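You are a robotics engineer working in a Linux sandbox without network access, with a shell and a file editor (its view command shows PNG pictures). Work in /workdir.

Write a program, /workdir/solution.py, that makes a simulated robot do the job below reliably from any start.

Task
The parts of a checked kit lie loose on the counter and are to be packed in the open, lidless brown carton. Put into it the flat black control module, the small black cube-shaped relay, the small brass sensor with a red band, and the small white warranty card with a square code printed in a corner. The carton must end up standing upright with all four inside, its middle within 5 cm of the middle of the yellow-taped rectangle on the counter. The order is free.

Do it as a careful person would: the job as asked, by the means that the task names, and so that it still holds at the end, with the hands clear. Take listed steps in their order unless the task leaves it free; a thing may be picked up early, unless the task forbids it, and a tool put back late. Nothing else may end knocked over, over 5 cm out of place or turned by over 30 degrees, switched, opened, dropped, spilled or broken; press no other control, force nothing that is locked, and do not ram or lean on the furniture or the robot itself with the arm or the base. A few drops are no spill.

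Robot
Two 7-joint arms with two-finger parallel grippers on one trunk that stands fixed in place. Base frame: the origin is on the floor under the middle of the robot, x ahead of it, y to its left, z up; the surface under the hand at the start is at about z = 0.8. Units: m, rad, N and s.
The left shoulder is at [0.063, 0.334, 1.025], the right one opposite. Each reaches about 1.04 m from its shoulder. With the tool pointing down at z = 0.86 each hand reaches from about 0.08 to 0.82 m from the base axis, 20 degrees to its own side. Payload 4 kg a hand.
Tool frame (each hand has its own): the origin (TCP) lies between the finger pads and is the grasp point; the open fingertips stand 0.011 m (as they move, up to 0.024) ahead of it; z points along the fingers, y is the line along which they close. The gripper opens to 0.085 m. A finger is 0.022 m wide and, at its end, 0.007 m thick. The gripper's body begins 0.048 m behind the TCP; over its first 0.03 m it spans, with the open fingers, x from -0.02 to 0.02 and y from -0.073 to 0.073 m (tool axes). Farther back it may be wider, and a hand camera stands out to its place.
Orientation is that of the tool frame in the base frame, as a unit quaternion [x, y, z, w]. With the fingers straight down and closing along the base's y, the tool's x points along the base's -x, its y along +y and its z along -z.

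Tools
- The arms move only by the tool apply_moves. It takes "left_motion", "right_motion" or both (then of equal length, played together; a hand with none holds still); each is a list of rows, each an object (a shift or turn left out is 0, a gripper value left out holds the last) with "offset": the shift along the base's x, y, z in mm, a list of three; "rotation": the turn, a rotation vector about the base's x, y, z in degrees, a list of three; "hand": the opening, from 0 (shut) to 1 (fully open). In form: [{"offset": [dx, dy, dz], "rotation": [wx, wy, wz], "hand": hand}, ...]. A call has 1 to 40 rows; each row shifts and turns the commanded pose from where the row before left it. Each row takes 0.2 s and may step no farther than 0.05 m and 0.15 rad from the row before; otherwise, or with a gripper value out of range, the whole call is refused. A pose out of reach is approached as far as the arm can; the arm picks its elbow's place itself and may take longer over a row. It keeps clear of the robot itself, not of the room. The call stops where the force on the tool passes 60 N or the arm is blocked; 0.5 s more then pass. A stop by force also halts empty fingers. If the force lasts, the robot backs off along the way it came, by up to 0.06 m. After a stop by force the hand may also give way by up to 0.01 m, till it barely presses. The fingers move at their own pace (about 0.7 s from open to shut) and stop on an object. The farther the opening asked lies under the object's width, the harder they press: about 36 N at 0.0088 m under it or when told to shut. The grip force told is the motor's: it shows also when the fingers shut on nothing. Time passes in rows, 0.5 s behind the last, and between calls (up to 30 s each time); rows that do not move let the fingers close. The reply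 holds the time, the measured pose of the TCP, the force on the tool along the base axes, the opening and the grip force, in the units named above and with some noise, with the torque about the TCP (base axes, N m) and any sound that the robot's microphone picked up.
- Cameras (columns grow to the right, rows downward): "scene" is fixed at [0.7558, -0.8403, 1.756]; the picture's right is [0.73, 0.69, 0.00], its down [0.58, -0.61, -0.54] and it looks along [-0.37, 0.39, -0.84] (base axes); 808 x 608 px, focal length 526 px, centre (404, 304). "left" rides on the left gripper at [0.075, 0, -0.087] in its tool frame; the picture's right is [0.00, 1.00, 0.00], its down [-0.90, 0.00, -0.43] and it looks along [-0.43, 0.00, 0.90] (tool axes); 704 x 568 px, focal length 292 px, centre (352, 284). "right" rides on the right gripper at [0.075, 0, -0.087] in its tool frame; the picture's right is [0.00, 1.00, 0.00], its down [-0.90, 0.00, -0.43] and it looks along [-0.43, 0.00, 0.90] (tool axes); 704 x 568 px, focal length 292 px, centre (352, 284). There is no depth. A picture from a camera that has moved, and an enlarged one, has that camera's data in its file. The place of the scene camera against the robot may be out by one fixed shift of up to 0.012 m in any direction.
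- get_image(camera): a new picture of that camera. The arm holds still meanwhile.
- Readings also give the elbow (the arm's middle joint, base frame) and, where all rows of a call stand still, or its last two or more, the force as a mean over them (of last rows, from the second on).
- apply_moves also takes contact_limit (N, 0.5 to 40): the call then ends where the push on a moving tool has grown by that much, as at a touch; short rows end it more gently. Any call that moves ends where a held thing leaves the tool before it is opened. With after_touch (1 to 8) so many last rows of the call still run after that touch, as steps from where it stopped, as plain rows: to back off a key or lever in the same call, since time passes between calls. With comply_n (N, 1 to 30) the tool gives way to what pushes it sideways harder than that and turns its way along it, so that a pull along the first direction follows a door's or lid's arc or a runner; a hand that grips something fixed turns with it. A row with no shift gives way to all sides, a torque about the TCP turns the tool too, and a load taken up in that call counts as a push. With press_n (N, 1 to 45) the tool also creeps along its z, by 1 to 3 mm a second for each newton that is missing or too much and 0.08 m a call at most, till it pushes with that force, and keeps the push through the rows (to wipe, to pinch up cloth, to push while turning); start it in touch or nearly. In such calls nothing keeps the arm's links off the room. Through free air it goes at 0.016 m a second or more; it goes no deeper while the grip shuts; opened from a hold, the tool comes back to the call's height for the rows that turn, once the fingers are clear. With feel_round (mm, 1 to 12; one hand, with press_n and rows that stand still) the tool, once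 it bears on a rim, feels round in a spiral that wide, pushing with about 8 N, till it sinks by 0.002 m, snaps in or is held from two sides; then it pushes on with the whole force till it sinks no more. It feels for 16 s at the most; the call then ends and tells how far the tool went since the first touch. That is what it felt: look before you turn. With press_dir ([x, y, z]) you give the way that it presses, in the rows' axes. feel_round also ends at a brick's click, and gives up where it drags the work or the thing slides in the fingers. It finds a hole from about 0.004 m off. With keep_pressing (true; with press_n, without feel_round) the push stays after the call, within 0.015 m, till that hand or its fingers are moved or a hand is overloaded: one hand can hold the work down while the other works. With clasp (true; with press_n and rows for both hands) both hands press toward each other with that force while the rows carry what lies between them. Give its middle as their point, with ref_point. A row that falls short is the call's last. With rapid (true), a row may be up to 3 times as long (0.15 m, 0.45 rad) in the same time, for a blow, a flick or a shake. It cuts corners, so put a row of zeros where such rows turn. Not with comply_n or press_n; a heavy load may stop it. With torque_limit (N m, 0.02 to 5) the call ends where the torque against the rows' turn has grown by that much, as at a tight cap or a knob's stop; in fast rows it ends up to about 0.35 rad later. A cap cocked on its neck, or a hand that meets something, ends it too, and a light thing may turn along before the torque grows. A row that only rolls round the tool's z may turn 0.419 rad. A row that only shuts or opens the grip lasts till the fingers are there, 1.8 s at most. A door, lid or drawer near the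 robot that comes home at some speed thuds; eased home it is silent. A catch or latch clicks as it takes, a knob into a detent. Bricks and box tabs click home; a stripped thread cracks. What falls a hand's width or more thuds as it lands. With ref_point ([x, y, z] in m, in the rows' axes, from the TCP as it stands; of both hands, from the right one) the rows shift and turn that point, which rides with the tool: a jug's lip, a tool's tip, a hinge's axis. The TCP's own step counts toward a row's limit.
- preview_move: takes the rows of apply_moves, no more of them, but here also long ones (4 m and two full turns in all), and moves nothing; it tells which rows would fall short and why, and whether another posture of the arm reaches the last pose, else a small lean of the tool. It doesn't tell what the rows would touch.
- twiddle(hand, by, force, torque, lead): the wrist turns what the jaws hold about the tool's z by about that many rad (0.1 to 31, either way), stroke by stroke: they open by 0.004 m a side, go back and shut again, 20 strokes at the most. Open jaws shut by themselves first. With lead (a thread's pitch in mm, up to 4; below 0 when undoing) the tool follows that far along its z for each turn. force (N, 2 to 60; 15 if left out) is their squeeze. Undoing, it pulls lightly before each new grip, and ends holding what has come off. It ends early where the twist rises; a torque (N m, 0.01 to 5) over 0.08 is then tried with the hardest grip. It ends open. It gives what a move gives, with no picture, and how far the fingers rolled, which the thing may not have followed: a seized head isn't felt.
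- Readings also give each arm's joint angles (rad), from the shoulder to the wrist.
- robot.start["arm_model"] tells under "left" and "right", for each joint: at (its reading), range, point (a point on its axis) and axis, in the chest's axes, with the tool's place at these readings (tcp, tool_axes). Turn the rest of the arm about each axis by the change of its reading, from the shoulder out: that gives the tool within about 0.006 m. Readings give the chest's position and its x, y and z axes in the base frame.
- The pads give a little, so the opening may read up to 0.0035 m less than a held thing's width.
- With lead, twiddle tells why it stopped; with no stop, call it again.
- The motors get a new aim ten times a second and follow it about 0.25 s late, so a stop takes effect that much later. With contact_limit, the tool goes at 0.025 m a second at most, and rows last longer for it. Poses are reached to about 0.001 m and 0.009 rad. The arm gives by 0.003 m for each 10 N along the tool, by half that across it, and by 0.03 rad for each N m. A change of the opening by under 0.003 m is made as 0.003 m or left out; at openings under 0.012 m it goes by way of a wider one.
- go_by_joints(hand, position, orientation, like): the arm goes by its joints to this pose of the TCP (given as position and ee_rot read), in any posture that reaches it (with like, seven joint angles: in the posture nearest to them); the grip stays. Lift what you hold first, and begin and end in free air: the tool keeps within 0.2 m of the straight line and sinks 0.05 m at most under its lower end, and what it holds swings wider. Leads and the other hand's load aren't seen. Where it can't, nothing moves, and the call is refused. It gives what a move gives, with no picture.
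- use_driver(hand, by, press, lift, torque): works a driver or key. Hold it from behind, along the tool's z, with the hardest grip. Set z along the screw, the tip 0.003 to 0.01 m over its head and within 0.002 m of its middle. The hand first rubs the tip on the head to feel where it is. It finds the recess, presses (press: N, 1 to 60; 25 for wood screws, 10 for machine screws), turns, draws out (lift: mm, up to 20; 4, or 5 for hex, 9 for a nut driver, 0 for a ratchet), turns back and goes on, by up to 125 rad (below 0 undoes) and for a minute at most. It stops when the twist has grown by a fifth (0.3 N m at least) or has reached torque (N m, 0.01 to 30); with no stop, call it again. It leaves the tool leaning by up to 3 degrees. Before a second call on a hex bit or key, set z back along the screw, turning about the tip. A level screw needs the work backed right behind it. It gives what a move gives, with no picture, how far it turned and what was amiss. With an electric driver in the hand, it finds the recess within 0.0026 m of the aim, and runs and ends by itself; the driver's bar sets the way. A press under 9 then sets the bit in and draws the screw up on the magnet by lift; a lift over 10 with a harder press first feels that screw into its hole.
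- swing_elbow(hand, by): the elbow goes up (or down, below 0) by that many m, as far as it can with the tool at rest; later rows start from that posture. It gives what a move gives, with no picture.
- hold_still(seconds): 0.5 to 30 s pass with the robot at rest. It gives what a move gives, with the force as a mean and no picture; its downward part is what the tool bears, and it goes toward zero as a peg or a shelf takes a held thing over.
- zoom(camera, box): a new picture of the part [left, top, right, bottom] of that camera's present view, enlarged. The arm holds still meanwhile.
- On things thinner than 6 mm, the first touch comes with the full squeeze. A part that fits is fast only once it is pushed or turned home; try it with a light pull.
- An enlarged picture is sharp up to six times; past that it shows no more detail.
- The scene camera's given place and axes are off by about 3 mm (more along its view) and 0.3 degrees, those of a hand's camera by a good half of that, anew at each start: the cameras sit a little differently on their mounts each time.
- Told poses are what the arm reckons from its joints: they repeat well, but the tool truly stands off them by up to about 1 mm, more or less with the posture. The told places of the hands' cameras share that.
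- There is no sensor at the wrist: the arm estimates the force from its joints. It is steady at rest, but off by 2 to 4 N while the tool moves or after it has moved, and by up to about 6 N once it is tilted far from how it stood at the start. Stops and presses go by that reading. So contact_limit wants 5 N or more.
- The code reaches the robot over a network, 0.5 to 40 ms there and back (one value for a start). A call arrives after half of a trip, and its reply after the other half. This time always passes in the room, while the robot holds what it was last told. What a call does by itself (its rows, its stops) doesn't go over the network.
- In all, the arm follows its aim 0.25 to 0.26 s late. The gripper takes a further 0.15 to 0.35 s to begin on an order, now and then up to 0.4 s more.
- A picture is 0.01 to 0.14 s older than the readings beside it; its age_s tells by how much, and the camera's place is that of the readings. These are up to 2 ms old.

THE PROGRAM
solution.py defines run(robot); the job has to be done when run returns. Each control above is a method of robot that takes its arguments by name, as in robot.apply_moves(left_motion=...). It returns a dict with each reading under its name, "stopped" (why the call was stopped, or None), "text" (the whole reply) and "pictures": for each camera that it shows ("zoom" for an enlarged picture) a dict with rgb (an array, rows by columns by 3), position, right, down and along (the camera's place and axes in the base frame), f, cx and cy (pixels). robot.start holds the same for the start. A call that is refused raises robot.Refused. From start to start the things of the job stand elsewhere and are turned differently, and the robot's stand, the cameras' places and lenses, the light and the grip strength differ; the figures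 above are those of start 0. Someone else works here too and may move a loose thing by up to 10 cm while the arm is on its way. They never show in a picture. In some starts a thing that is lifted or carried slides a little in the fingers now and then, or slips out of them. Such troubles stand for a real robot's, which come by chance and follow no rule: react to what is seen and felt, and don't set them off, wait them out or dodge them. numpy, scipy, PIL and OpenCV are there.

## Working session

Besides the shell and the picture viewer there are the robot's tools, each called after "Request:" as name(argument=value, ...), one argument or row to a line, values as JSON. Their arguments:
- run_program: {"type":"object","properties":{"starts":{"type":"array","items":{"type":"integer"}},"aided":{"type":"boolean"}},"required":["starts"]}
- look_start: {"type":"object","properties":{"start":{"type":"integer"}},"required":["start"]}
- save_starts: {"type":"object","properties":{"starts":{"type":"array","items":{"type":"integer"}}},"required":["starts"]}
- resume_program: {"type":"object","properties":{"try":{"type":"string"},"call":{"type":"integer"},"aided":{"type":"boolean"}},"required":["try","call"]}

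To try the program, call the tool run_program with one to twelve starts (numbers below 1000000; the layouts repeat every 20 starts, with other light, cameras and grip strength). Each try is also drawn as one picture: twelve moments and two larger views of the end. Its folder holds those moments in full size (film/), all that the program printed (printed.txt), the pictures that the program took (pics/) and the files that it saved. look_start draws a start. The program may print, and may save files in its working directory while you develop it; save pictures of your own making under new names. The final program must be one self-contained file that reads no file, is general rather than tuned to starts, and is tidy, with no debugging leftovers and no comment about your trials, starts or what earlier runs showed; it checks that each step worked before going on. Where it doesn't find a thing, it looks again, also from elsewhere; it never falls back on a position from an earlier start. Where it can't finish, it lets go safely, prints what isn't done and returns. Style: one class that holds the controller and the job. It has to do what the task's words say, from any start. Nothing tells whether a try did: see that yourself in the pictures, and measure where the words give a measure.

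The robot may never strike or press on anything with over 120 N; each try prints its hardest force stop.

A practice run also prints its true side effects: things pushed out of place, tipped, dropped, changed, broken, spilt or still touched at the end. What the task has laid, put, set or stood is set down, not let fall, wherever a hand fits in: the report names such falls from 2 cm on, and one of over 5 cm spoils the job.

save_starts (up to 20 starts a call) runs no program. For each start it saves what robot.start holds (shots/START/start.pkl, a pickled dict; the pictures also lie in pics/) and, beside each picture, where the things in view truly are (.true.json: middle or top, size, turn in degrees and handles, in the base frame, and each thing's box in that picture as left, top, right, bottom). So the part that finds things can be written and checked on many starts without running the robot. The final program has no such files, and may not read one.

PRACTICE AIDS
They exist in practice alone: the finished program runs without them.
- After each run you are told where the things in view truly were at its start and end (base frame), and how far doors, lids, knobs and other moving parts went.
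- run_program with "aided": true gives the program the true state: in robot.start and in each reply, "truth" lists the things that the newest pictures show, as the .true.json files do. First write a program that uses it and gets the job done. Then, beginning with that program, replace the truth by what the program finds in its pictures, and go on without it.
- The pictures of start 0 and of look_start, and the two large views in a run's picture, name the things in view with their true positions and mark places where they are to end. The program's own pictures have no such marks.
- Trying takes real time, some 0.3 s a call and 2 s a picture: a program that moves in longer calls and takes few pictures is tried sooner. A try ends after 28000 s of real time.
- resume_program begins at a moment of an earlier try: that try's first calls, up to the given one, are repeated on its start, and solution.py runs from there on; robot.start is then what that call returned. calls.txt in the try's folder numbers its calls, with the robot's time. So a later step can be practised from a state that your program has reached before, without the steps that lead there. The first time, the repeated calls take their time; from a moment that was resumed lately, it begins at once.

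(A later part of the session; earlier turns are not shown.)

```bash
cd /workdir; sed -n 322,650p dev/sol.py
```

```text
        """Notices a thing that has left the jaws."""
        if self.load is None:
            return
        if self.now['stopped']:
            self.grip(0)
        if self.now['right_finger_gap'] < self.load.least:
            raise Setback(f'the {self.unload()} slipped out of the jaws')

    def unload(self):
        """Expects the load below the hand from now on, and returns its name."""
        name, points, yaw, _ = self.load
        pose, thing = self.pose(), self.things[name]
        middle = pose[:3] + tool_axes(pose) @ points.mean(axis=0)
        self.note(name, thing._replace(place=np.r_[middle[:2], pose[3] + yaw]))
        self.load = None
        return name

    def release(self, gap):
        self.unload()
        self.grip(gap)

    def let_go(self):
        """Sets down whatever is held, right below the hand, and lifts the hand clear."""
        if self.load is not None:
            pose = self.pose()
            lowest = (self.load.points @ tool_axes(pose).T)[:, 2].min()
            self.touch_down(raised(pose, TOP - 0.004 - lowest - pose[2]))
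            self.release(self.now['right_finger_gap'] + 0.014)
        pose = self.pose()
        self.move(self.reachable((*pose[:2], max(pose[2], 0.98)), pose[3], pose[4:]), step=0.02)

    def park_left_arm(self):
        shift = (np.array([0.4, 0.3, 1.15]) - self.now['left_position']) * 1000 / 14
        self.now = self.robot.apply_moves(left_motion=[{'offset': shift.tolist(), 'rotation': [0, 0, -3]}] * 14)

    # ------------------------------------------------------------------ seeing

    @staticmethod
    def pixels(camera, x, y, z):
        """Column and row at which a camera shows points of the base frame."""
        offset = [value - np.float32(origin) for value, origin in zip((x, y, z), camera['position'])]
        right, down, along = (sum(np.float32(a) * b for a, b in zip(camera[axis], offset))
                              for axis in ('right', 'down', 'along'))
        scale = camera['f'] / np.maximum(along, 0.005)
        return np.float32(right * scale + camera['cx']), np.float32(down * scale + camera['cy'])

    def look(self):
        """A picture of the hand camera, with a mask of what the hand and its load leave clear."""
        camera = dict(self.robot.get_image(camera='right')['pictures']['right'])
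        pose = self.pose()
        axes = tool_axes(pose)
        clear = np.pad(np.ones(np.subtract(camera['rgb'].shape[:2], 2), np.uint8), 1)
        for solid in jaws(self.now['right_finger_gap']) + ([self.load.points] if self.load else []):
            shown = np.stack(self.pixels(camera, *(solid @ axes.T + pose[:3]).T), axis=1)
            cv2.fillConvexPoly(clear, cv2.convexHull(np.int32(shown)), 0)
        camera['position'] = camera['position'] + axes @ self.camera_shift
        return View(camera, camera['rgb'], cv2.erode(clear, np.ones((19, 19), np.uint8)))

    def look_at(self, point, yaw, offsets, height):
        """Views of a point from above, with the tool at these offsets along and across its yaw."""
        views = []
        for offset in offsets:
            spot = to_base((*point[:2], yaw), *offset)
            self.travel(self.reachable((*spot, height), yaw), gap=None if self.load else OPEN)
            views.append(self.look())
        return views

    def flatten(self, view, grid, z, carton=None):
        """A view laid on the level plane at height z, and where nothing hides that plane."""
        u, v = self.pixels(view.camera, grid.x, grid.y, np.float32(z))
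        rgb = cv2.remap(view.rgb, u, v, cv2.INTER_LINEAR, borderMode=cv2.BORDER_REPLICATE)
        clear = cv2.remap(view.clear, u, v, cv2.INTER_NEAREST) > 0
        if carton:
            clear &= ~self.behind_walls(carton, view.camera['position'], grid, z)
        return rgb.astype(np.float32) / self.counter_colour, clear

    @staticmethod
    def behind_walls(carton, eye, grid, z):
        """The cells at height z that the carton's walls hide from an eye."""
        share = np.float32(max(top_of(carton) - z, 0) / (eye[2] - z))
        own = to_own(np.float32(carton.place), grid.x, grid.y)
        enter, leave, inside = 0, 1, True
        for p, e, size in zip(own, to_own(carton.place, eye[0], eye[1]), carton.shape.size):
            way = (np.float32(e) - p) * share + 1e-9
            a, b = (-size / 2 - 0.003 - p) / way, (size / 2 + 0.003 - p) / way
            enter, leave = np.maximum(enter, np.minimum(a, b)), np.minimum(leave, np.maximum(a, b))
            inside = inside & (np.maximum(np.abs(p), np.abs(p + way)) < size / 2 - 0.004)
        return (enter < leave) & ~inside

    def balance(self, views):
        """Takes the counter's colour as the grey that all other colours are measured by."""
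        grid = Grid((0.36, -0.7), (0.7, 0.05), 0.005)
        seen = [rgb[clear] for rgb, clear in (self.flatten(view, grid, TOP) for view in views)]
        self.counter_colour = self.counter_colour * np.median(np.concatenate(seen), axis=0)

    @staticmethod
    def colour_cue(name, rgb):
        r, g, b = rgb[..., 0], rgb[..., 1], rgb[..., 2]
        if name == 'red':
            return ramp((r - 1.5 * g + 0.5 * b) / (r + 0.2), 0.15, 0.35)
        if name == 'brass':
            return ramp((np.minimum(r, g) - b) / (g + 0.3), 0.08, 0.28)
        if name == 'brown':
            return ramp((r - b) / (r + 0.3), 0.08, 0.2) * ramp(r, 0.4, 0.8)
        if name == 'teal':
            return ramp((np.minimum(g, b) - r) / (g + 0.3), -0.02, 0.08) * ramp(g, 1.4, 2.0)
        if name == 'white':
            return ramp(np.minimum(r, b), 1.6, 2.2)
        return ramp(g, 2.6, 1.8) * ramp((r - b) / (r + 0.3), 0.3, 0.18)

    def cue_maps(self, views, grid, shape, base):
        """The cues that a shape asks for on its plane, averaged over the views that show each cell.

        Edges are kept as the cosine and sine of twice their direction, so that texture and parallax cancel out.
        """
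        z = base + shape.plane
        carton = None if shape is SHAPES['carton'][0] else self.things.get('carton')
        colours = {cue.split()[-1] for cue, _ in shape.terms if not cue.startswith('edge')}
        maps = {name: np.zeros(grid.x.shape, np.float32) for name in colours | {'cos', 'sin'}}
        total = np.zeros(grid.x.shape, np.float32)
        for view in views:
            rgb, clear = self.flatten(view, grid, z, carton)
            if not clear.any():
                continue
            eye = np.float32(view.camera['position'])
            weight = clear * (0.09 / ((grid.x - eye[0]) ** 2 + (grid.y - eye[1]) ** 2 + (eye[2] - z) ** 2)) ** 2
            level = np.log(cv2.GaussianBlur(rgb, (0, 0), max(0.6, 0.0006 / grid.cell)) + 0.3)
            gx = cv2.Sobel(level, cv2.CV_32F, 0, 1, scale=0.001 / 8 / grid.cell)
            gy = cv2.Sobel(level, cv2.CV_32F, 1, 0, scale=0.001 / 8 / grid.cell)
            xx, yy, xy = (cv2.transform(a, np.full((1, 3), 1 / 3)) for a in (gx * gx, gy * gy, gx * gy))
            strength = weight / (xx + yy + (0.03 if grid.cell < 0.0015 else 0.018) ** 2)
            maps['cos'] += (xx - yy) * strength
            maps['sin'] += 2 * xy * strength
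            for name in colours:
                maps[name] += weight * self.colour_cue(name, rgb)
            total += weight
        maps = {name: values / np.maximum(total, 1e-6) for name, values in maps.items()}
        maps.update({'not ' + name: (total > 0) - maps[name] for name in colours})
        maps['blind'] = (total == 0).astype(np.float32)
        return maps

    @staticmethod
    def match(maps, grid, shape, allowed, yaws):
        """For each allowed cell, the best place of a shape centred there and its score.

        The score is the geometric mean of the shape's terms, so all of them have to show. Unseen cells count a little.
        """
        cells = np.flatnonzero(allowed)
        best, best_yaw = np.zeros(len(cells)), np.zeros(len(cells))
        for yaw in yaws:
            across = np.float32(np.cos(2 * yaw)) * maps['cos'] + np.float32(np.sin(2 * yaw)) * maps['sin']
            alive, total = np.arange(len(cells)), np.zeros(len(cells))
            for cue, points in shape.terms:
                values = {'edge x': across, 'edge y': -across}[cue] if cue.startswith('edge') else maps[cue]
                di, dj = np.rint(np.array(to_base((0, 0, yaw), *points.T)) / grid.cell).astype(int)
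                index = cells[alive, None] + di * grid.x.shape[1] + dj
                value = (values + 0.3 * maps['blind']).take(index, mode='clip').mean(axis=1)
                total[alive] += np.log(np.maximum(value, 0) + 0.05)
                if len(alive) > 3000:
                    alive = alive[value > 0.03]
            score = np.exp(total[alive] / len(shape.terms)) - 0.05
            better = score > best[alive]
            best[alive[better]], best_yaw[alive[better]] = score[better], yaw
        return np.c_[grid.x.flat[cells], grid.y.flat[cells], best_yaw], best

    def refine(self, views, thing, play=0.005, turn=0.1):
        """The best fit of a thing close to where it is thought to be."""
        shape, place = thing.shape, thing.place
        radius = max(np.hypot(*points.T).max() for _, points in shape.terms)
        grid = Grid(*around(thing, radius + play + 0.004), 0.0005 if radius < 0.1 else 0.001)
        allowed = np.hypot(grid.x - place[0], grid.y - place[1]) <= play
        yaws = place[2] + np.linspace(-turn, turn, 2 * int(turn * max(radius, 0.04) / 0.001) + 1)
        places, scores = self.match(self.cue_maps(views, grid, shape, thing.base), grid, shape, allowed, yaws)
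        weights = np.maximum(scores - 0.97 * scores.max(), 0) + 1e-12
        return thing._replace(place=np.average(places, axis=0, weights=weights), score=scores.max())

    def best_fit(self, views, name, shape, area, base):
        """The best fit of a shape whose middle lies in an area, given by two corners."""
        low, high = area
        radius = max(np.hypot(*points.T).max() for _, points in shape.terms)
        grid = Grid(np.subtract(low, radius + 0.004), np.add(high, radius + 0.004), 0.0015 if radius < 0.04 else 0.002)
        maps = self.cue_maps(views, grid, shape, base)
        allowed = (grid.x > low[0]) & (grid.x < high[0]) & (grid.y > low[1]) & (grid.y < high[1])
        allowed &= (np.indices(allowed.shape).sum(axis=0) % 2 == 0) & ((maps['blind'] == 0) | (radius > 0.1))
        if base > TOP:
            allowed &= outside(self.things['carton'], grid.x, grid.y) < -0.008
        step = min(0.17, 0.005 / radius)
        span = {'relay': np.pi, 'sensor': np.pi, 'rule': 0.3, 'tub': step}.get(name, np.pi / 2)
        places, scores = self.match(maps, grid, shape, allowed, np.arange(-span, span, step))
        fits = []
        while len(fits) < 4 and scores.size and scores.max() > 0.1:
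            place = places[scores.argmax()]
            fits.append(self.refine(views, Thing(shape, place, base, 0), turn=step))
            scores[np.hypot(*(places[:, :2] - place[:2]).T) < 0.012] = 0
        return max(fits, key=lambda fit: fit.score, default=None)

    def find(self, views, name, area=WORK_AREA, base=TOP, leniency=0.0):
        """Searches the views for a thing and notes where it is; None if it does not show."""
        for shape in SHAPES[name]:
            fit = self.best_fit(views, name, shape, area, base)
            if fit and fit.score > shape.least - leniency:
                return self.note(name, fit)
        return None

    def note(self, name, thing):
        """Keeps a thing's new place. The carton keeps its two ends apart and takes its contents along."""
        if name == 'carton':
            old = self.things.get(name)
            yaw = old.place[2] if old else np.pi / 2
            thing = thing._replace(place=np.r_[thing.place[:2], yaw + wrap(thing.place[2] - yaw, np.pi)])
            for other in self.packed:
                place = self.things[other].place
                moved = np.r_[to_base(thing.place, *to_own(old.place, *place[:2])), place[2] + thing.place[2] - yaw]
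                self.things[other] = self.things[other]._replace(place=moved)
        self.things[name] = thing
        return thing

    def confirm(self, name):
        """Looks once more from where the hand stands: a thing has to fit its place as well as any place around it."""
        known, views = self.things[name], [self.look()]
        fit = self.refine(views, known, play=0.008)
        rival = self.best_fit(views, name, known.shape, around(known, min(known.shape.size[0], 0.11)), known.base)
        stayed = fit.score > max(0.4, rival.score - 0.03 if rival else 0) and apart(fit, known) < 0.007
        return fit if stayed else None

    def survey(self, yaw):
        """Views of the whole work area, taken in two passes along the counter."""
        spots = [(0.36, y) for y in (-0.32, -0.5, -0.68)] + [(0.62, y) for y in np.linspace(-0.68, 0.04, 5)]
        spots += [(0.36, 0.04), (0.36, -0.14)]
        return self.look_at((0, 0), yaw, [to_own((0, 0, yaw), *spot) for spot in spots], 1.06)

    def locate(self, name):
        """Finds a thing anew: close to its last place first, then all over the counter and close by again."""
        for wide in (None, 1.5 * np.pi, 0.5 * np.pi):
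            if wide:
                self.find(self.survey(wide), name)
            if name in self.things:
                known = self.things[name]
                yaw = self.handy(known.place, known.place[2] + np.pi / 2)
                height = 0.97 if known.shape.size[0] < 0.15 else 1.03
                views = self.look_at(known.place, yaw, [(0.0, 0.07), (0.0, -0.07), (0.08, 0.0)], height)
                if self.find(views, name, around(known, 0.14)):
                    return self.things[name]
        raise Setback(f'the {name} is not to be seen')

    def calibrate(self, views):
        """Measures how the camera sits on the hand: its error changes sign when the hand turns half round."""
        tape = self.things['tape']
        fits = [self.refine(self.look_at(tape.place, yaw, [(0.02, 0.05)], 1.03), tape, play=0.018, turn=0.02)
                for yaw in (0.5 * np.pi, 1.5 * np.pi)]
        if min(fit.score for fit in fits) > tape.shape.least:
            shift = np.r_[(fits[1].place - fits[0].place)[:2] / 2, 0]
            self.camera_shift = shift @ tool_axes([0, 0, 0, 0.5 * np.pi, 0, 0])
            for view in views:
                view.camera['position'] += shift
            for name, thing in self.things.items():
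                self.things[name] = thing._replace(place=thing.place + shift)

    def map_clutter(self, views):
        """Maps how far each cell is from things that are not part of the job, by what no view shows as counter."""
        grid = Grid(*WORK_AREA, 0.003)
        seen, bare = np.zeros(grid.x.shape), np.zeros(grid.x.shape)
        for view in views:
            rgb, clear = self.flatten(view, grid, TOP, self.things['carton'])
            bright = rgb.max(axis=2)
            seen += clear
            bare += clear & (bright < 1.9) & (np.ptp(rgb, axis=2) < 0.4 * bright + 0.15)
        taken = (seen > 0) & (bare == 0) & (to_own(self.things['rule'].place, grid.x, grid.y)[0] > 0.02)
        for name, thing in self.things.items():
            distance = outside(thing, grid.x, grid.y)
            taken &= np.abs(distance + 0.006) > 0.012 if name == 'tape' else distance > 0.012
        distance = ndimage.distance_transform_edt(~ndimage.binary_opening(taken)) * grid.cell
        self.clutter = lambda x, y: grid.read(distance, x, y)

    def inspect(self):
        """Looks into the carton from above and notes where it stands and what lies in it."""
        for _ in range(3):
            known = self.things['carton']
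            yaw = self.handy(known.place, known.place[2] + np.pi / 2)
            views = self.look_at(known.place, yaw, [(0.05, 0.04), (0.05, -0.04)], 1.0)
            carton = self.find(views, 'carton', around(known, 0.12)) or self.locate('carton')
            if apart(carton, known) < 0.025:
                break
        area = around(carton, 0.11)
        covered = self.packed | {'card'} if self.shows_card(views) else set()
        self.packed = covered | {name for name in set(PARTS) - covered
                                 if any(self.find(views, name, area, base, 0.13 * (name in self.packed))
                                        for base in (TOP + FLOOR, TOP + FLOOR + SHAPES['module'][0].size[2]))}

    def shows_card(self, views):
        """Whether a good part of a card's area shows in the carton, both paler and brighter than the cardboard."""
        carton = self.things['carton']
        grid = Grid(*around(carton, 0.12), 0.002)
        areas = []
        for view in views:
            rgb, clear = self.flatten(view, grid, TOP + 0.04, carton)
            within = rgb[clear & (outside(carton, grid.x, grid.y) < -0.004)]
            brown = self.colour_cue('brown', within) > 0.8
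            cardboard = np.median(within[brown, 2]) if brown.any() else 1
            areas.append(np.sum(~brown & (within[:, 2] > 1.35 * cardboard)) * grid.cell ** 2)
        return np.mean(areas) > 0.3 * np.prod(SHAPES['card'][0].size[:2])

    # ------------------------------------------------------------------ planning

    def choose(self, options, penalty):
        """Of options (cost, pose, ...), the one in reach that costs least with its penalty added."""
        best, least = None, np.inf
        for cost, pose, *rest in sorted(options, key=lambda option: option[0]):
            if cost >= least:
                break
            if abs(self.twist(pose, pose[3])) < 2.3 and self.in_reach(pose):
                cost += penalty(pose, *rest)
                if cost < least:
                    best, least = (pose, *rest), cost
        if best is None:
            raise Setback('the arm does not reach')
        return best

    def room(self, points, names):
        """The clearance of points from the named things."""
        x, y, z = points[points[:, 2] < points[:, 2].min() + 0.11].T
        things = [self.things[name] for name in names if name in self.things]
        return min((clearance(outside(thing, x, y), z - top_of(thing)) for thing in things), default=1.0)

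    def in_the_way(self, name):
        """The things that stand on the counter besides this one."""
        return [other for other in PARTS + ('carton', 'tub') if other != name and other not in self.packed]

    def plan_grasp(self, name):
```

```bash
cd /workdir; cat runs/007_start115/dbg.txt; cat runs/007_start115/printed.txt; echo ------; cut -c1-260 runs/007_start106/dbg.txt | head -150
```

```text
  0.0 #0 == prepare
 21.1 #7 STOP None err [-0.    -0.181 -0.     0.003 -0.111 -0.072] at [ 0.62  -0.141  1.06   1.574 -0.003 -0.   ] gap 0.0852 F [0.0, 0.4, -1.2] [3.061, -1.012, 1.614, 0.78, 1.127, 1.932, -2.335]
 22.2 #7 SETBACK
Setback: the hand did not arrive (None).
Not done: the sensor is not in the carton.
Not done: the relay is not in the carton.
Not done: the module is not in the carton.
Not done: the card is not in the carton.
Not done: the carton is not in the rectangle.
------
  0.0 #0 == prepare
 25.9 #10 fit carton 0 v10 b0.800 e(-0.2 -0.0 0.0) 0.89
 25.9 #10 fit tape 0 v10 b0.800 e(-0.5 -2.0 -0.0) 0.92
 35.4 #11 confirm tape e(-0.8 -2.5 -0.0) 0.91 shift [-0.321 -0.542 -0.   ]
 41.7 #12 confirm tape e(0.2 2.2 -0.0) 0.91 shift [ 0.692  4.139 -0.   ]
 41.7 #12 calibrated [-2.341 -0.507  0.   ]
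 41.7 #12 fit rule 0 v10 b0.800 [ 0.251 -0.615  0.   ] 0.81
 41.7 #12 fit sensor 0 v10 b0.800 e(-0.7 1.1 0.2) 0.70
 41.7 #12 fit relay 0 v10 b0.800 e(-0.6 1.3 0.6) 0.72
 41.7 #12 fit module 0 v10 b0.800 e(-0.2 1.2 -0.3) 0.72
 41.7 #12 fit card 0 v10 b0.800 e(-1.0 1.0 0.2) 0.76
 41.7 #12 fit tub 0 v10 b0.800 [ 0.742 -0.548 -0.202] 0.87
 41.7 #12 == pack_part sensor
 53.1 #15 fit sensor 0 v3 b0.800 e(-0.3 -1.8 0.1) 0.75
 58.7 #16 confirm sensor e(-2.7 -4.1 -0.3) 0.86 shift [-2.373 -2.313 -7.431]
 58.7 #16 fit sensor 0 v1 b0.800 e(-3.0 -4.1 -1.0) 0.87
 63.7 #16 take sensor [ 0.599 -0.38   0.827  3.908 -0.001  0.002] gap 0.0141 0.1
 66.2 #16 SETBACK
 69.4 #16 TRUTH sensor moved [-0.042  0.05   0.   ]
 70.7 #18 fit carton 0 v2 b0.800 e(0.6 0.0 0.2) 0.94
 70.7 #18 fit module alt v2 b0.830 e(-133.9 -290.8 -75.3) 0.41
 70.7 #18 fit sensor 0 v2 b0.804 e(-269.6 -4.0 -148.5) 0.42
 70.7 #18 fit sensor 0 v2 b0.830 e(-271.8 -5.1 -148.9) 0.44
 70.7 #18 packed [] {}
 70.7 #18 == pack_part sensor
 78.3 #21 fit sensor 0 v3 b0.800 e(-1.5 -1.4 -0.8) 0.78
 83.6 #22 confirm sensor e(-3.0 -4.3 -0.9) 0.85 shift [-1.482 -2.867 -2.626]
 83.6 #22 fit sensor 0 v1 b0.800 e(-3.0 -4.2 -1.2) 0.84
 87.1 #22 take sensor [ 0.556 -0.329  0.827  3.901  0.005 -0.002] gap 0.0209 38.6
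 92.5 #23 confirm carton e(-0.6 -1.5 0.4) 0.53 shift [-1.198 -1.559  4.46 ]
 92.5 #23 fit carton 0 v1 b0.800 e(-0.7 -1.6 0.6) 0.53
101.2 #23 touch 4.6 gap 0.0209
103.0 #23 release sensor [ 0.369 -0.361  0.835  2.985  0.056  0.351] gap 0.0209 [0.377, -0.355, 0.943]
110.3 #25 fit carton 0 v2 b0.800 e(0.3 -0.0 0.2) 0.94
110.3 #25 fit module alt v2 b0.830 e(-134.1 -291.4 -75.6) 0.41
110.3 #25 fit sensor 0 v2 b0.804 e(-0.7 0.2 -1.5) 0.74
110.3 #25 packed ['sensor'] {'sensor': (0.813, 0)}
110.3 #25 == pack_part relay
116.8 #28 fit relay 0 v3 b0.800 e(-1.4 -0.3 -0.2) 0.83
122.4 #29 confirm relay e(-2.8 0.8 -0.7) 0.90 shift [-1.394  1.057 -7.875]
122.4 #29 fit relay 0 v1 b0.800 e(-2.8 0.7 -0.4) 0.89
126.6 #29 take relay [ 0.521 -0.184  0.827  2.545  0.004 -0.001] gap 0.0281 38.8
128.3 #29 STOP stopped in row 7 (right hand): the held thing left the tool; the commanded pose is now the measured one err [-0.     0.001  0.     0.001 -0.005 -0.003] at [ 0.52  -0.183  0.945  2.545 -0.005 -0.003] gap 0.0 F [0.2, 1.8, -2.2] 
130.3 #29 SETBACK
133.0 #29 TRUTH relay moved [-0.002  0.     0.   ]
134.4 #31 fit carton 0 v2 b0.800 e(0.2 0.0 0.2) 0.93
134.4 #31 fit module alt v2 b0.830 e(-134.5 -292.2 -76.4) 0.41
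134.4 #31 fit sensor 0 v2 b0.804 e(-0.8 0.1 -1.3) 0.73
134.4 #31 packed ['sensor'] {'sensor': (0.813, 0)}
134.4 #31 == pack_part relay
140.9 #34 fit relay 0 v3 b0.800 e(-0.5 -0.9 -0.2) 0.84
146.2 #35 confirm relay e(-1.7 0.1 1.2) 0.85 shift [-1.242  0.981 23.376]
146.2 #35 fit relay 0 v1 b0.800 e(-1.6 0.1 1.3) 0.85
150.6 #35 take relay [ 0.519 -0.185  0.826  2.57  -0.001  0.002] gap 0.0281 38.7
155.8 #36 confirm carton e(-0.3 -0.7 0.1) 0.64 shift [-0.551 -0.701 -0.64 ]
155.8 #36 fit carton 0 v1 b0.800 e(-0.3 -0.5 0.0) 0.64
164.2 #36 touch 6.0 gap 0.0281
166.0 #36 release relay [ 0.311 -0.356  0.838  2.989  0.055  0.349] gap 0.0281 [0.318, -0.352, 0.947]
172.8 #38 fit carton 0 v2 b0.800 e(0.3 -0.6 0.2) 0.94
172.8 #38 fit module alt v2 b0.804 e(-114.5 -280.2 -75.2) 0.40
172.8 #38 fit module alt v2 b0.830 e(-134.1 -292.3 -75.7) 0.40
172.8 #38 fit sensor 0 v2 b0.804 e(-0.6 0.1 -0.6) 0.74
172.8 #38 fit relay 0 v2 b0.804 e(-1.3 -1.0 -0.9) 0.89
172.8 #38 packed ['relay', 'sensor'] {'sensor': (0.813, 0), 'relay': (0.817, 0)}
172.8 #38 == pack_part module
180.3 #41 fit module 0 v3 b0.800 e(0.6 -1.6 -0.3) 0.78
188.2 #42 confirm module e(-2.9 -0.1 -2.6) 0.45 shift [ -3.501   1.499 -40.   ]
188.2 #42 fit module 0 v1 b0.800 e(-2.9 -0.1 -2.4) 0.45
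192.8 #42 take module [ 0.414 -0.157  0.819  2.741  0.001  0.004] gap 0.0699 38.0
198.2 #43 confirm carton e(0.9 0.8 -0.7) 0.61 shift [  0.637   1.371 -14.186]
198.2 #43 fit carton 0 v1 b0.800 e(1.4 0.9 -0.8) 0.61
205.9 #43 touch 13.3 gap 0.0699
207.8 #43 release module [ 0.334 -0.426  0.835  2.987 -0.016 -0.083] gap 0.0699 [0.336, -0.427, 0.954]
214.2 #45 fit carton 0 v2 b0.800 e(-0.1 -0.1 0.2) 0.91
214.2 #45 fit module 0 v2 b0.804 e(-1.3 -1.7 0.3) 0.86
214.2 #45 fit sensor 0 v2 b0.804 e(-0.7 0.2 -1.7) 0.75
214.2 #45 fit relay 0 v2 b0.804 e(-1.3 -0.9 -1.1) 0.88
214.2 #45 packed ['module', 'relay', 'sensor'] {'module': (0.817, 0), 'sensor': (0.813, 0), 'relay': (0.817, 0)}
214.2 #45 == carry_carton [ 0.595 -0.61   1.57 ]
218.6 #46 confirm carton e(1.4 1.9 -0.1) 0.71 shift [ 1.499  1.989 -4.471]
218.6 #46 fit carton 0 v1 b0.800 e(1.4 2.0 0.2) 0.71
225.1 #46 take carton [ 0.275 -0.394  0.882  1.408  0.     0.   ] gap 0.0027 34.3
230.7 #46 STOP None err [-0.059  0.01  -0.    -0.005  0.006 -0.   ] at [ 0.473 -0.6    0.922  1.565  0.006 -0.   ] gap 0.0027 F [-0.9, 1.5, -1.1] [-3.06, -1.101, -1.499, 1.515, -1.11, 1.658, -0.106]
235.0 #46 touch 4.2 gap 0.0027
235.0 #46 release carton [ 0.472 -0.599  0.883  1.565  0.006 -0.   ] gap 0.0027 [0.336, -0.406, 0.844]
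237.6 #46 STOP None err [ 0.001  0.001 -0.01   0.008  0.004 -0.001] at [ 0.473 -0.598  0.97   1.574  0.008 -0.003] gap 0.0167 F [-0.5, -0.2, 0.7] [-3.06, -0.977, -1.546, 1.436, -0.991, 1.662, -0.178]
237.6 #46 SETBACK
239.3 #46 STOP None err [-0.008  0.036 -0.022 -1.149  0.018 -0.024] at [ 0.478 -0.603  0.978  1.991  0.018 -0.024] gap 0.0851 F [-0.9, -0.3, -0.1] [-3.06, -0.934, -1.595, 1.415, -0.949, 1.616, 0.199]
240.4 #46 SETBACK
240.4 #46 == carry_carton [ 0.595 -0.61   1.57 ]
242.3 #46 TRUTH carton moved [ 0.2   -0.196  0.   ]
242.3 #47 confirm carton e(1.5 3.0 -0.3) 0.68 shift [ 1.213  0.307 -3.669]
242.3 #47 fit carton 0 v1 b0.800 e(1.5 2.7 0.1) 0.68
248.8 #47 take carton [ 0.474 -0.599  0.883  1.568  0.     0.   ] gap 0.0027 33.6
251.4 #47 STOP None err [-0.055  0.011 -0.    -0.001 -0.006  0.   ] at [ 0.476 -0.599  0.922  1.569 -0.006  0.   ] gap 0.0027 F [-0.7, -0.3, -3.5] [-3.061, -1.052, -1.581, 1.494, -1.047, 1.602, -0.154]
255.7 #47 touch 3.7 gap 0.0027
255.7 #47 release carton [ 0.476 -0.6    0.883  1.568 -0.003  0.   ] gap 0.0027 [0.536, -0.602, 0.844]
258.3 #47 STOP None err [ 0.001  0.002 -0.01   0.008  0.003 -0.008] at [ 0.477 -0.597  0.97   1.576  0.003 -0.008] gap 0.0167 F [-0.2, -0.6, 0.8] [-3.06, -0.937, -1.618, 1.421, -0.937, 1.613, -0.225]
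258.3 #47 SETBACK
259.7 #47 STOP None err [-0.011  0.041 -0.028 -1.445  0.002 -0.013] at [ 0.479 -0.599  0.972  1.691  0.002 -0.013] gap 0.0851 F [-0.2, 0.3, 0.5] [-3.061, -1.033, -1.471, 1.41, -1.047, 1.726, -0.047]
260.9 #47 SETBACK
260.9 #47 == carry_carton [ 0.595 -0.61   1.57 ]
262.3 #47 TRUTH carton moved [ 0.003 -0.001  0.   ]
262.3 #48 confirm carton e(1.6 3.1 0.5) 0.67 shift [ 1.116  0.    13.32 ]
262.3 #48 fit carton 0 v1 b0.800 e(1.8 2.3 0.1) 0.68
263.4 #48 STOP None err [-0.001  0.003  0.088 -0.014  0.001 -0.007] at [ 0.476 -0.597  0.97   1.565  0.001 -0.007] gap 0.035 F [0.3, 0.4, 2.0] [-3.06, -1.051, -1.445, 1.424, -1.066, 1.745, -0.155]
274.9 #48 take carton [ 0.478 -0.601  0.883  1.591  0.001 -0.004] gap 0.0027 33.8
275.6 #48 STOP None err [ 0.001 -0.001 -0.039  0.012  0.001 -0.004] at [ 0.478 -0.601  0.883  1.591  0.001 -0.004] gap 0.0027 F [-1.9, -0.6, 1.3] [-3.06, -1.157, -1.543, 1.546, -1.161, 1.6, -0.073]
276.9 #48 touch 4.0 gap 0.0027
276.9 #48 release carton [ 0.478 -0.601  0.883  1.591  0.001 -0.004] gap 0.0027 [0.539, -0.603, 0.844]
279.4 #48 STOP None err [ 0.     0.002 -0.028  0.006  0.003 -0.003] at [ 0.478 -0.6    0.952  1.596  0.004 -0.007] gap 0.0167 F [-0.5, 0.0, 0.2] [-3.061, -1.014, -1.553, 1.449, -1.023, 1.644, -0.152]
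279.4 #48 SETBACK
280.6 #48 STOP None err [-0.011  0.039 -0.047 -1.493  0.012 -0.011] at [ 0.48  -0.601  0.953  1.657  0.012 -0.011] gap 0.0851 F [0.5, 1.2, 0.2] [-3.061, -0.969, -1.614, 1.449, -0.977, 1.59, -0.119]
282.7 #48 SETBACK
282.7 #48 == carry_carton [ 0.595 -0.61   1.57 ]
284.6 #48 STOP None err [ 0.002  0.002  0.007  0.061  0.002 -0.013] at [ 0.479 -0.599  0.977  1.64   0.002 -0.013] gap 0.0353 F [0.4, 0.4, 2.4] [-3.06, -0.967, -1.557, 1.403, -0.976, 1.665, -0.145]
284.6 #48 TRUTH carton moved [0.003 0.002 0.   ]
284.6 #49 confirm carton e(1.3 0.8 0.0) 0.66 shift [ 2.774 -0.403  9.674]
284.6 #49 fit carton 0 v1 b0.800 e(1.2 1.5 0.0) 0.66
291.4 #49 take carton [ 0.48  -0.6    0.883  1.588  0.001 -0.001] gap 0.0027 33.9
293.0 #49 STOP None err [ 0.001  0.001 -0.008  0.008  0.003 -0.006] at [ 0.48  -0.6    0.915  1.596  0.003 -0.006] gap 0.0027 F [1.2, 0.1, -2.0] [-3.06, -1.068, -1.581, 1.501, -1.072, 1.59, -0.124]
293.7 #49 STOP None err [-0.047  0.01  -0.007  0.026  0.003 -0.006] at [ 0.485 -0.6    0.916  1.596  0.003 -0.006] gap 0.0027 F [-0.1, -0.4, -2.5] [-3.061, -1.07, -1.583, 1.485, -1.072, 1.595, -0.138]
297.8 #49 touch 3.6 gap 0.0027
297.8 #49 release carton [ 0.485 -0.6    0.883  1.596  0.003 -0.003] gap 0.0027 [0.542, -0.601, 0.844]
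300.4 #49 STOP None err [ 0.     0.002 -0.02   0.     0.001 -0.004] at [ 0.485 -0.599  0.96   1.596  0.007 -0.007] gap 0.0167 F [0.4, 0.6, -1.3] [-3.063, -0.997, -1.567, 1.417, -1.007, 1.649, -0.182]
300.4 #49 SETBACK
302.2 #49 STOP None err [-0.009  0.04  -0.031 -1.289  0.017 -0.027] at [ 0.49  -0.601  0.969  1.879  0.017 -0.027] gap 0.0851 F [-1.0, 0.5, 0.2] [-3.058, -0.958, -1.606, 1.4, -0.969, 1.609, 0.063]
303.3 #49 SETBACK
303.3 #49 == carry_carton [ 0.595 -0.61   1.57 ]
304.8 #49 STOP None err [ 0.004  0.001  0.007  0.186  0.011 -0.019] at [ 0.489 -0.6    0.977  1.783  0.011 -0.019] gap 0.0353 F [-0.4, 0.4, 0.1] [-3.063, -0.962, -1.583, 1.382, -0.976, 1.648, -0.028]
304.8 #49 TRUTH carton moved [0.006 0.    0.   ]
304.8 #50 confirm carton e(0.5 -1.0 -0.0) 0.70 shift [ 0.497 -2.194 -9.091]
304.8 #50 fit carton 0 v1 b0.800 e(0.9 -0.5 0.1) 0.70
308.9 #50 STOP None err [ 0.001  0.001  0.019  0.048  0.006 -0.014] at [ 0.486 -0.602  0.902  1.636  0.006 -0.014] gap 0.0353 F [-0.3, 0.8, 0.1] [-3.06, -1.101, -1.578, 1.506, -1.107, 1.581, -0.077]
311.4 #50 STOP None err [ 0.001  0.002  0.006  0.013  0.002 -0.013] at [ 0.486 -0.601  0.888  1.6    0.002 -0.013] gap 0.0353 F [0.2, 1.2, 0.5] [-3.058, -1.215, -1.457, 1.524, -1.218, 1.681, -0.059]
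312.7 #50 STOP None err [-0.     0.001 -0.027  0.01   0.003  0.   ] at [ 0.485 -0.6    0.953  1.61   0.004 -0.013] gap 0.0353 F [-0.2, 0.7, -2.4] [-3.061, -1.026, -1.546, 1.426, -1.035, 1.655, -0.154]
312.7 #50 SETBACK
314.1 #50 STOP None err [-0.008  0.038 -0.038 -1.284  0.014 -0.025] at [ 0.491 -0.603  0.962  1.883  0.014 -0.025] gap 0.0851 F [0.1, -0.6, 1.0] [-3.061, -1.044, -1.497, 1.405, -1.066, 1.689, 0.122]
315.9 #50 SETBACK
315.9 #50 == carry_carton [ 0.595 -0.61   1.57 ]
317.9 #50 STOP None err [ 0.006  0.     0.01   0.282  0.01  -0.03 ] at [ 0.49  -0.601  0.98   1.879  0.01  -0.03 ] gap 0.0353 F [-1.5, -0.5, 0.0] [-3.06, -1.028, -1.47, 1.374, -1.054, 1.726, 0.106]
319.0 #50 SETBACK
320.6 #50 STOP None err [-0.006  0.038 -0.017 -1.117  0.014 -0.034] at [ 0.493 -0.603  0.983  2.05   0.014 -0.034] gap 0.0851 F [-0.5, -1.2, -0.5] [-3.061, -0.953, -1.585, 1.361, -0.965, 1.642, 0.222]
321.7 #50 SETBACK
321.7 #50 == pack_card
322.4 #50 STOP None err [ 0.088  0.086  0.013 -1.498  0.017 -0.039] at [ 0.489 -0.606  0.983  2.11   0.017 -0.039] gap 0.0851 F [0.4, -0.2, -0.2] [-3.061, -0.998, -1.508, 1.375, -1.023, 1.688, 0.328]
323.5 #50 SETBACK
324.2 #50 STOP None err [-0.009  0.036 -0.016 -1.003  0.015 -0.044] at [ 0.49  -0.606  0.984  2.165  0.015 -0.044] gap 0.0851 F [-0.2, -0.3, -0.4] [-3.058, -0.97, -1.548, 1.372, -0.988, 1.655, 0.36]
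325.4 #50 SETBACK
325.4 #50 == pack_card
```

```bash
cd /workdir; ls runs/007_start115; cat runs/007_start115/calls.txt | cut -c1-300; cat dev/base.py | sed -n 1,90p; grep -h "STOP None" runs/00[5-7]*/dbg.txt | grep -v "^2[3-9]\|^3" | cut -c1-250 | head -20
```

```text
calls.txt
dbg.txt
film
film.png
log.json
pics
printed.txt
solution.py
1 3.7 s apply_moves
2 7.4 s apply_moves
3 7.4 s get_image
4 9.3 s apply_moves
5 9.3 s get_image
6 11.2 s apply_moves
7 11.3 s get_image
8 13.7 s apply_moves
9 13.7 s get_image
10 15.6 s apply_moves
11 15.6 s get_image
12 17.6 s apply_moves
13 17.6 s get_image
14 20.4 s apply_moves
15 20.4 s get_image
16 21.1 s apply_moves
17 22.2 s apply_moves
import numpy as np, time, pickle
from scipy.spatial.transform import Rotation as Rot, Slerp
DOWN=np.diag([-1.,1.,-1.])
def rz(a): return Rot.from_rotvec([0,0,a]).as_matrix()
def rv(v): return Rot.from_rotvec(v).as_matrix()
class B:
    def __init__(s,robot):
        s.r=robot; s.last=robot.start
    def pose(s,h='right'):
        return np.array(s.last[h+'_position']),Rot.from_quat(s.last[h+'_ee_rot']).as_matrix()
    def show(s,tag,h='right'):
        l=s.last
        print(tag,'t',l['time_s'],'stop',l['stopped'],l[h+'_position'],l[h+'_ee_rot'],'F',l[h+'_contact_force'],'gap',l[h+'_finger_gap'],'gf',l[h+'_gripper_force'],'q',np.round(l[h+'_joint angles'],2).tolist(),'pics',list(l.get('pictures',{})))
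    def rows(s,p,R,h='right',step=0.04,turn=0.14,hand=None,frm=None):
        p0,R0=frm or s.pose(h)
        d=np.array(p)-p0; w=Rot.from_matrix(R@R0.T).as_rotvec()
        n=int(max(1,np.ceil(np.linalg.norm(d)/step),np.ceil(np.linalg.norm(w)/turn)))
        row={'offset':(d/n*1000).tolist(),'rotation':np.degrees(w/n).tolist()}
        if hand is not None: row['hand']=hand
        return [dict(row) for _ in range(n)]
    def play(s,rows,h='right',**kw):
        for i in range(0,len(rows),40):
            s.last=s.r.apply_moves(**{h+'_motion':rows[i:i+40]},**kw)
            if s.last['stopped']: break
        return s.last
    def move(s,p,R,h='right',step=0.04,turn=0.14,hand=None,**kw):
        return s.play(s.rows(p,R,h,step,turn,hand),h,**kw)
    def pic(s,c='right'):
        o=s.r.get_image(camera=c); return o['pictures'][c]
    def thing(s,name,rep=None):
        for t in (rep or s.r.start)['truth']:
            if name in t['name']: return t
class Kin:
    def __init__(s,start,h='right'):
        m=start['arm_model'][h]; C=np.array(start['chest axes']).T; c=np.array(start['chest position'])
        s.at=np.array(m['at']); s.lim=np.array(m['range'])
        s.P=np.array(m['point'])@C.T+c; s.A=np.array(m['axis'])@C.T; s.A/=np.linalg.norm(s.A,axis=1)[:,None]
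        s.tcp=C@np.array(m['tcp'])+c; s.R=Rot.from_matrix(C@np.array(m['tool_axes']).T).as_matrix()
    def fk(s,q):
        R=np.eye(3);t=np.zeros(3);P=[];A=[]
        for i in range(7):
            P.append(R@s.P[i]+t);A.append(R@s.A[i])
            Ri=rv(s.A[i]*(q[i]-s.at[i])); t=t+R@(s.P[i]-Ri@s.P[i]); R=R@Ri
        return R@s.tcp+t,R@s.R,np.array(P),np.array(A)
    def ik(s,p,R,q0,n=100):
        q=np.array(q0,float)
        for _ in range(n):
            t,Rt,P,A=s.fk(q)
            e=np.r_[p-t,0.3*Rot.from_matrix(R@Rt.T).as_rotvec()]
            if np.linalg.norm(e)<1e-4: return q,True
            J=np.r_[np.cross(A,t-P).T,0.3*A.T]
            dq=J.T@np.linalg.solve(J@J.T+1e-4*np.eye(6),e)
            q=np.clip(q+dq*min(1,0.3/np.abs(dq).max()),s.lim[:,0]+.03,s.lim[:,1]-.03)
        return q,False
455.0 #110 STOP None err [ 0.001 -0.179 -0.    -0.008 -0.12  -0.076] at [ 0.621 -0.139  1.06   1.562  0.004  0.007] gap 0.0849 F [-1.2, -2.5, -0.7] [3.058, -0.979, 1.7, 0.791, 1.049, 1.885, -2.335]
484.1 #122 STOP None err [ 0.001 -0.178 -0.001 -0.011 -0.117 -0.079] at [ 0.621 -0.138  1.059  4.701  0.007  0.004] gap 0.0849 F [-0.5, -1.7, -0.4] [3.058, -0.983, 1.691, 0.794, 1.058, 1.887, 0.799]
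513.0 #134 STOP None err [ 0.001 -0.178  0.     0.    -0.125 -0.078] at [ 0.621 -0.138  1.06   4.712  0.     0.006] gap 0.0849 F [-0.5, 0.0, -0.4] [3.063, -0.984, 1.693, 0.782, 1.058, 1.894, 0.817]
542.3 #146 STOP None err [ 0.    -0.18   0.001 -0.007 -0.125 -0.081] at [ 0.62  -0.14   1.061  4.705  0.     0.003] gap 0.0849 F [-0.8, -1.0, -1.1] [3.063, -1.023, 1.578, 0.78, 1.159, 1.944, 0.785]
 21.1 #7 STOP None err [-0.    -0.181 -0.     0.003 -0.111 -0.072] at [ 0.62  -0.141  1.06   1.574 -0.003 -0.   ] gap 0.0852 F [0.0, 0.4, -1.2] [3.061, -1.012, 1.614, 0.78, 1.127, 1.932, -2.335]
```

```bash
cd /workdir; grep -c "STOP None" runs/00[5-7]*/dbg.txt; grep "STOP None\|== " runs/007_start102/dbg.txt | cut -c1-250 | head -30; cat dev/off.py
```

```text
runs/007_start102/dbg.txt:5
runs/007_start103/dbg.txt:0
runs/007_start104/dbg.txt:1
runs/007_start105/dbg.txt:0
runs/007_start106/dbg.txt:34
runs/007_start107/dbg.txt:0
runs/007_start108/dbg.txt:1
runs/007_start109/dbg.txt:1
runs/007_start115/dbg.txt:1
runs/007_start116/dbg.txt:0
runs/007_start117/dbg.txt:1
runs/007_start118/dbg.txt:1
  0.0 #0 == prepare
 40.8 #12 == pack_part sensor
103.8 #23 == pack_part relay
149.7 #30 == pack_part module
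179.7 #36 == pack_part module
231.1 #43 == carry_carton [ 0.594 -0.61   1.569]
262.1 #46 == pack_card
284.4 #50 STOP None err [-0.002  0.001 -0.004  0.    -0.004 -0.   ] at [ 0.262 -0.629  0.827  3.144  0.004 -0.006] gap 0.0513 F [0.0, 0.5, -1.4] [-1.089, 0.473, -0.145, 2.1, 0.12, 0.571, 0.86]
328.0 #56 == pack_card
400.9 #87 == pack_card
455.0 #110 STOP None err [ 0.001 -0.179 -0.    -0.008 -0.12  -0.076] at [ 0.621 -0.139  1.06   1.562  0.004  0.007] gap 0.0849 F [-1.2, -2.5, -0.7] [3.058, -0.979, 1.7, 0.791, 1.049, 1.885, -2.335]
461.4 #112 == pack_card
484.1 #122 STOP None err [ 0.001 -0.178 -0.001 -0.011 -0.117 -0.079] at [ 0.621 -0.138  1.059  4.701  0.007  0.004] gap 0.0849 F [-0.5, -1.7, -0.4] [3.058, -0.983, 1.691, 0.794, 1.058, 1.887, 0.799]
490.5 #124 == pack_card
513.0 #134 STOP None err [ 0.001 -0.178  0.     0.    -0.125 -0.078] at [ 0.621 -0.138  1.06   4.712  0.     0.006] gap 0.0849 F [-0.5, 0.0, -0.4] [3.063, -0.984, 1.693, 0.782, 1.058, 1.894, 0.817]
519.3 #136 == pack_card
542.3 #146 STOP None err [ 0.    -0.18   0.001 -0.007 -0.125 -0.081] at [ 0.62  -0.14   1.061  4.705  0.     0.003] gap 0.0849 F [-0.8, -1.0, -1.1] [3.063, -1.023, 1.578, 0.78, 1.159, 1.944, 0.785]
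import sys,time; sys.path.insert(0,'/workdir')
exec(open('/workdir/dev/util.py').read())
sys.path.insert(0,"/workdir/dev"); from sol import *
np.set_printoptions(precision=3,suppress=True,linewidth=200)
class Fake:
    Refused=RuntimeError
    def __init__(s,n=0): s.start=pickle.load(open(f'/workdir/shots/{n%20}/start.pkl','rb'))
def toolpose(c):
    y=c['right']; z=0.903*c['along']-0.43*c['down']; z/=np.linalg.norm(z); x=np.cross(y,z); R=np.c_[x,y,z]
    return c['position']-R@[0.075,0,-0.087],R
def mk(c,load=None):
    p,R=toolpose(c); m=np.zeros((568,704),np.uint8); m[1:-1,1:-1]=1
    for s in jaws(c['gap'])+([load] if load is not None else []):
        uv=np.stack(Packer.pixels(c,*(s@R.T+p).T),1); cv2.fillConvexPoly(m,cv2.convexHull(np.int32(uv)),0)
    return View(c,c['rgb'],cv2.erode(m,np.ones((19,19),np.uint8)))
def true(T,k):
    if k=='rule': return np.array([T['tape']['top'][0]-0.344,T['tape']['top'][1],0])
    if k=='tub': return np.array([T['tape']['top'][0]+0.145,T['tape']['top'][1]+0.06,0])
    t=T[k]
    if k=='card':
        if 'own_corners' not in t: return np.array([*t['centre'][:2],2.035])
        c=np.array(t['own_corners']); d=c[1]-c[0]+c[2]-c[3]; return np.array([*c.mean(0)[:2],np.arctan2(d[1],d[0])])
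    return np.array([*t.get('centre',t.get('top'))[:2],np.radians(t['yaw'])])
def err(t,T,k):
    if t is None: return 'None'
    e=t.place-true(T,k); return '(%.1f %.1f %.1f)%.2f'%(e[0]*1e3,e[1]*1e3,np.degrees(wrap(e[2],2*np.pi if k in('relay','sensor') else np.pi)),t.score)
KEY = {'module': 'control module', 'relay': 'relay', 'sensor': 'temperature sensor', 'card': 'warranty card','carton': 'open carton', 'tape': 'packing area'}
def layout(n):
    T={}
    for c in ('scene','left','right'):
        for t in json.load(open(f'/workdir/shots/{n}/pics/000_{c}.true.json'))['things']:
            for k,v in KEY.items():
                if t['name'].startswith(v): T.setdefault(k,t)
    return T
def seed(p,T):
    for k in SHAPES: p.note(k,Thing(SHAPES[k][0],true(T,k),TOP,1))
def run_views(d):
    log=json.load(open(d+'/log.json')); fs=sorted(f for f in glob.glob(d+'/pics/*.png') if '/000_' not in f); out=[]
    for l,f in zip(log,fs):
        c=load_pic(f); c.update(l); c['file']=f; c['position']=c['position']+tool_axes(l['pose'])@np.array(l['shift']); out.append(c)
    return out
def mkv(c):
    ld=None
    if c.get('load'):
        ld={'module':loft((-6,-44,44,-35,35),(20,-44,44,-35,35)),'relay':loft((-6,-20,20,-14,14),(22,-20,20,-14,14)),'sensor':loft((4,-24,24,-11,11),(22,-24,24,-11,11)),'card':loft((0,-52,52,-1,1),(74,-52,52,-1,1))}.get(c['load'])
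    return mk(c,ld)
```

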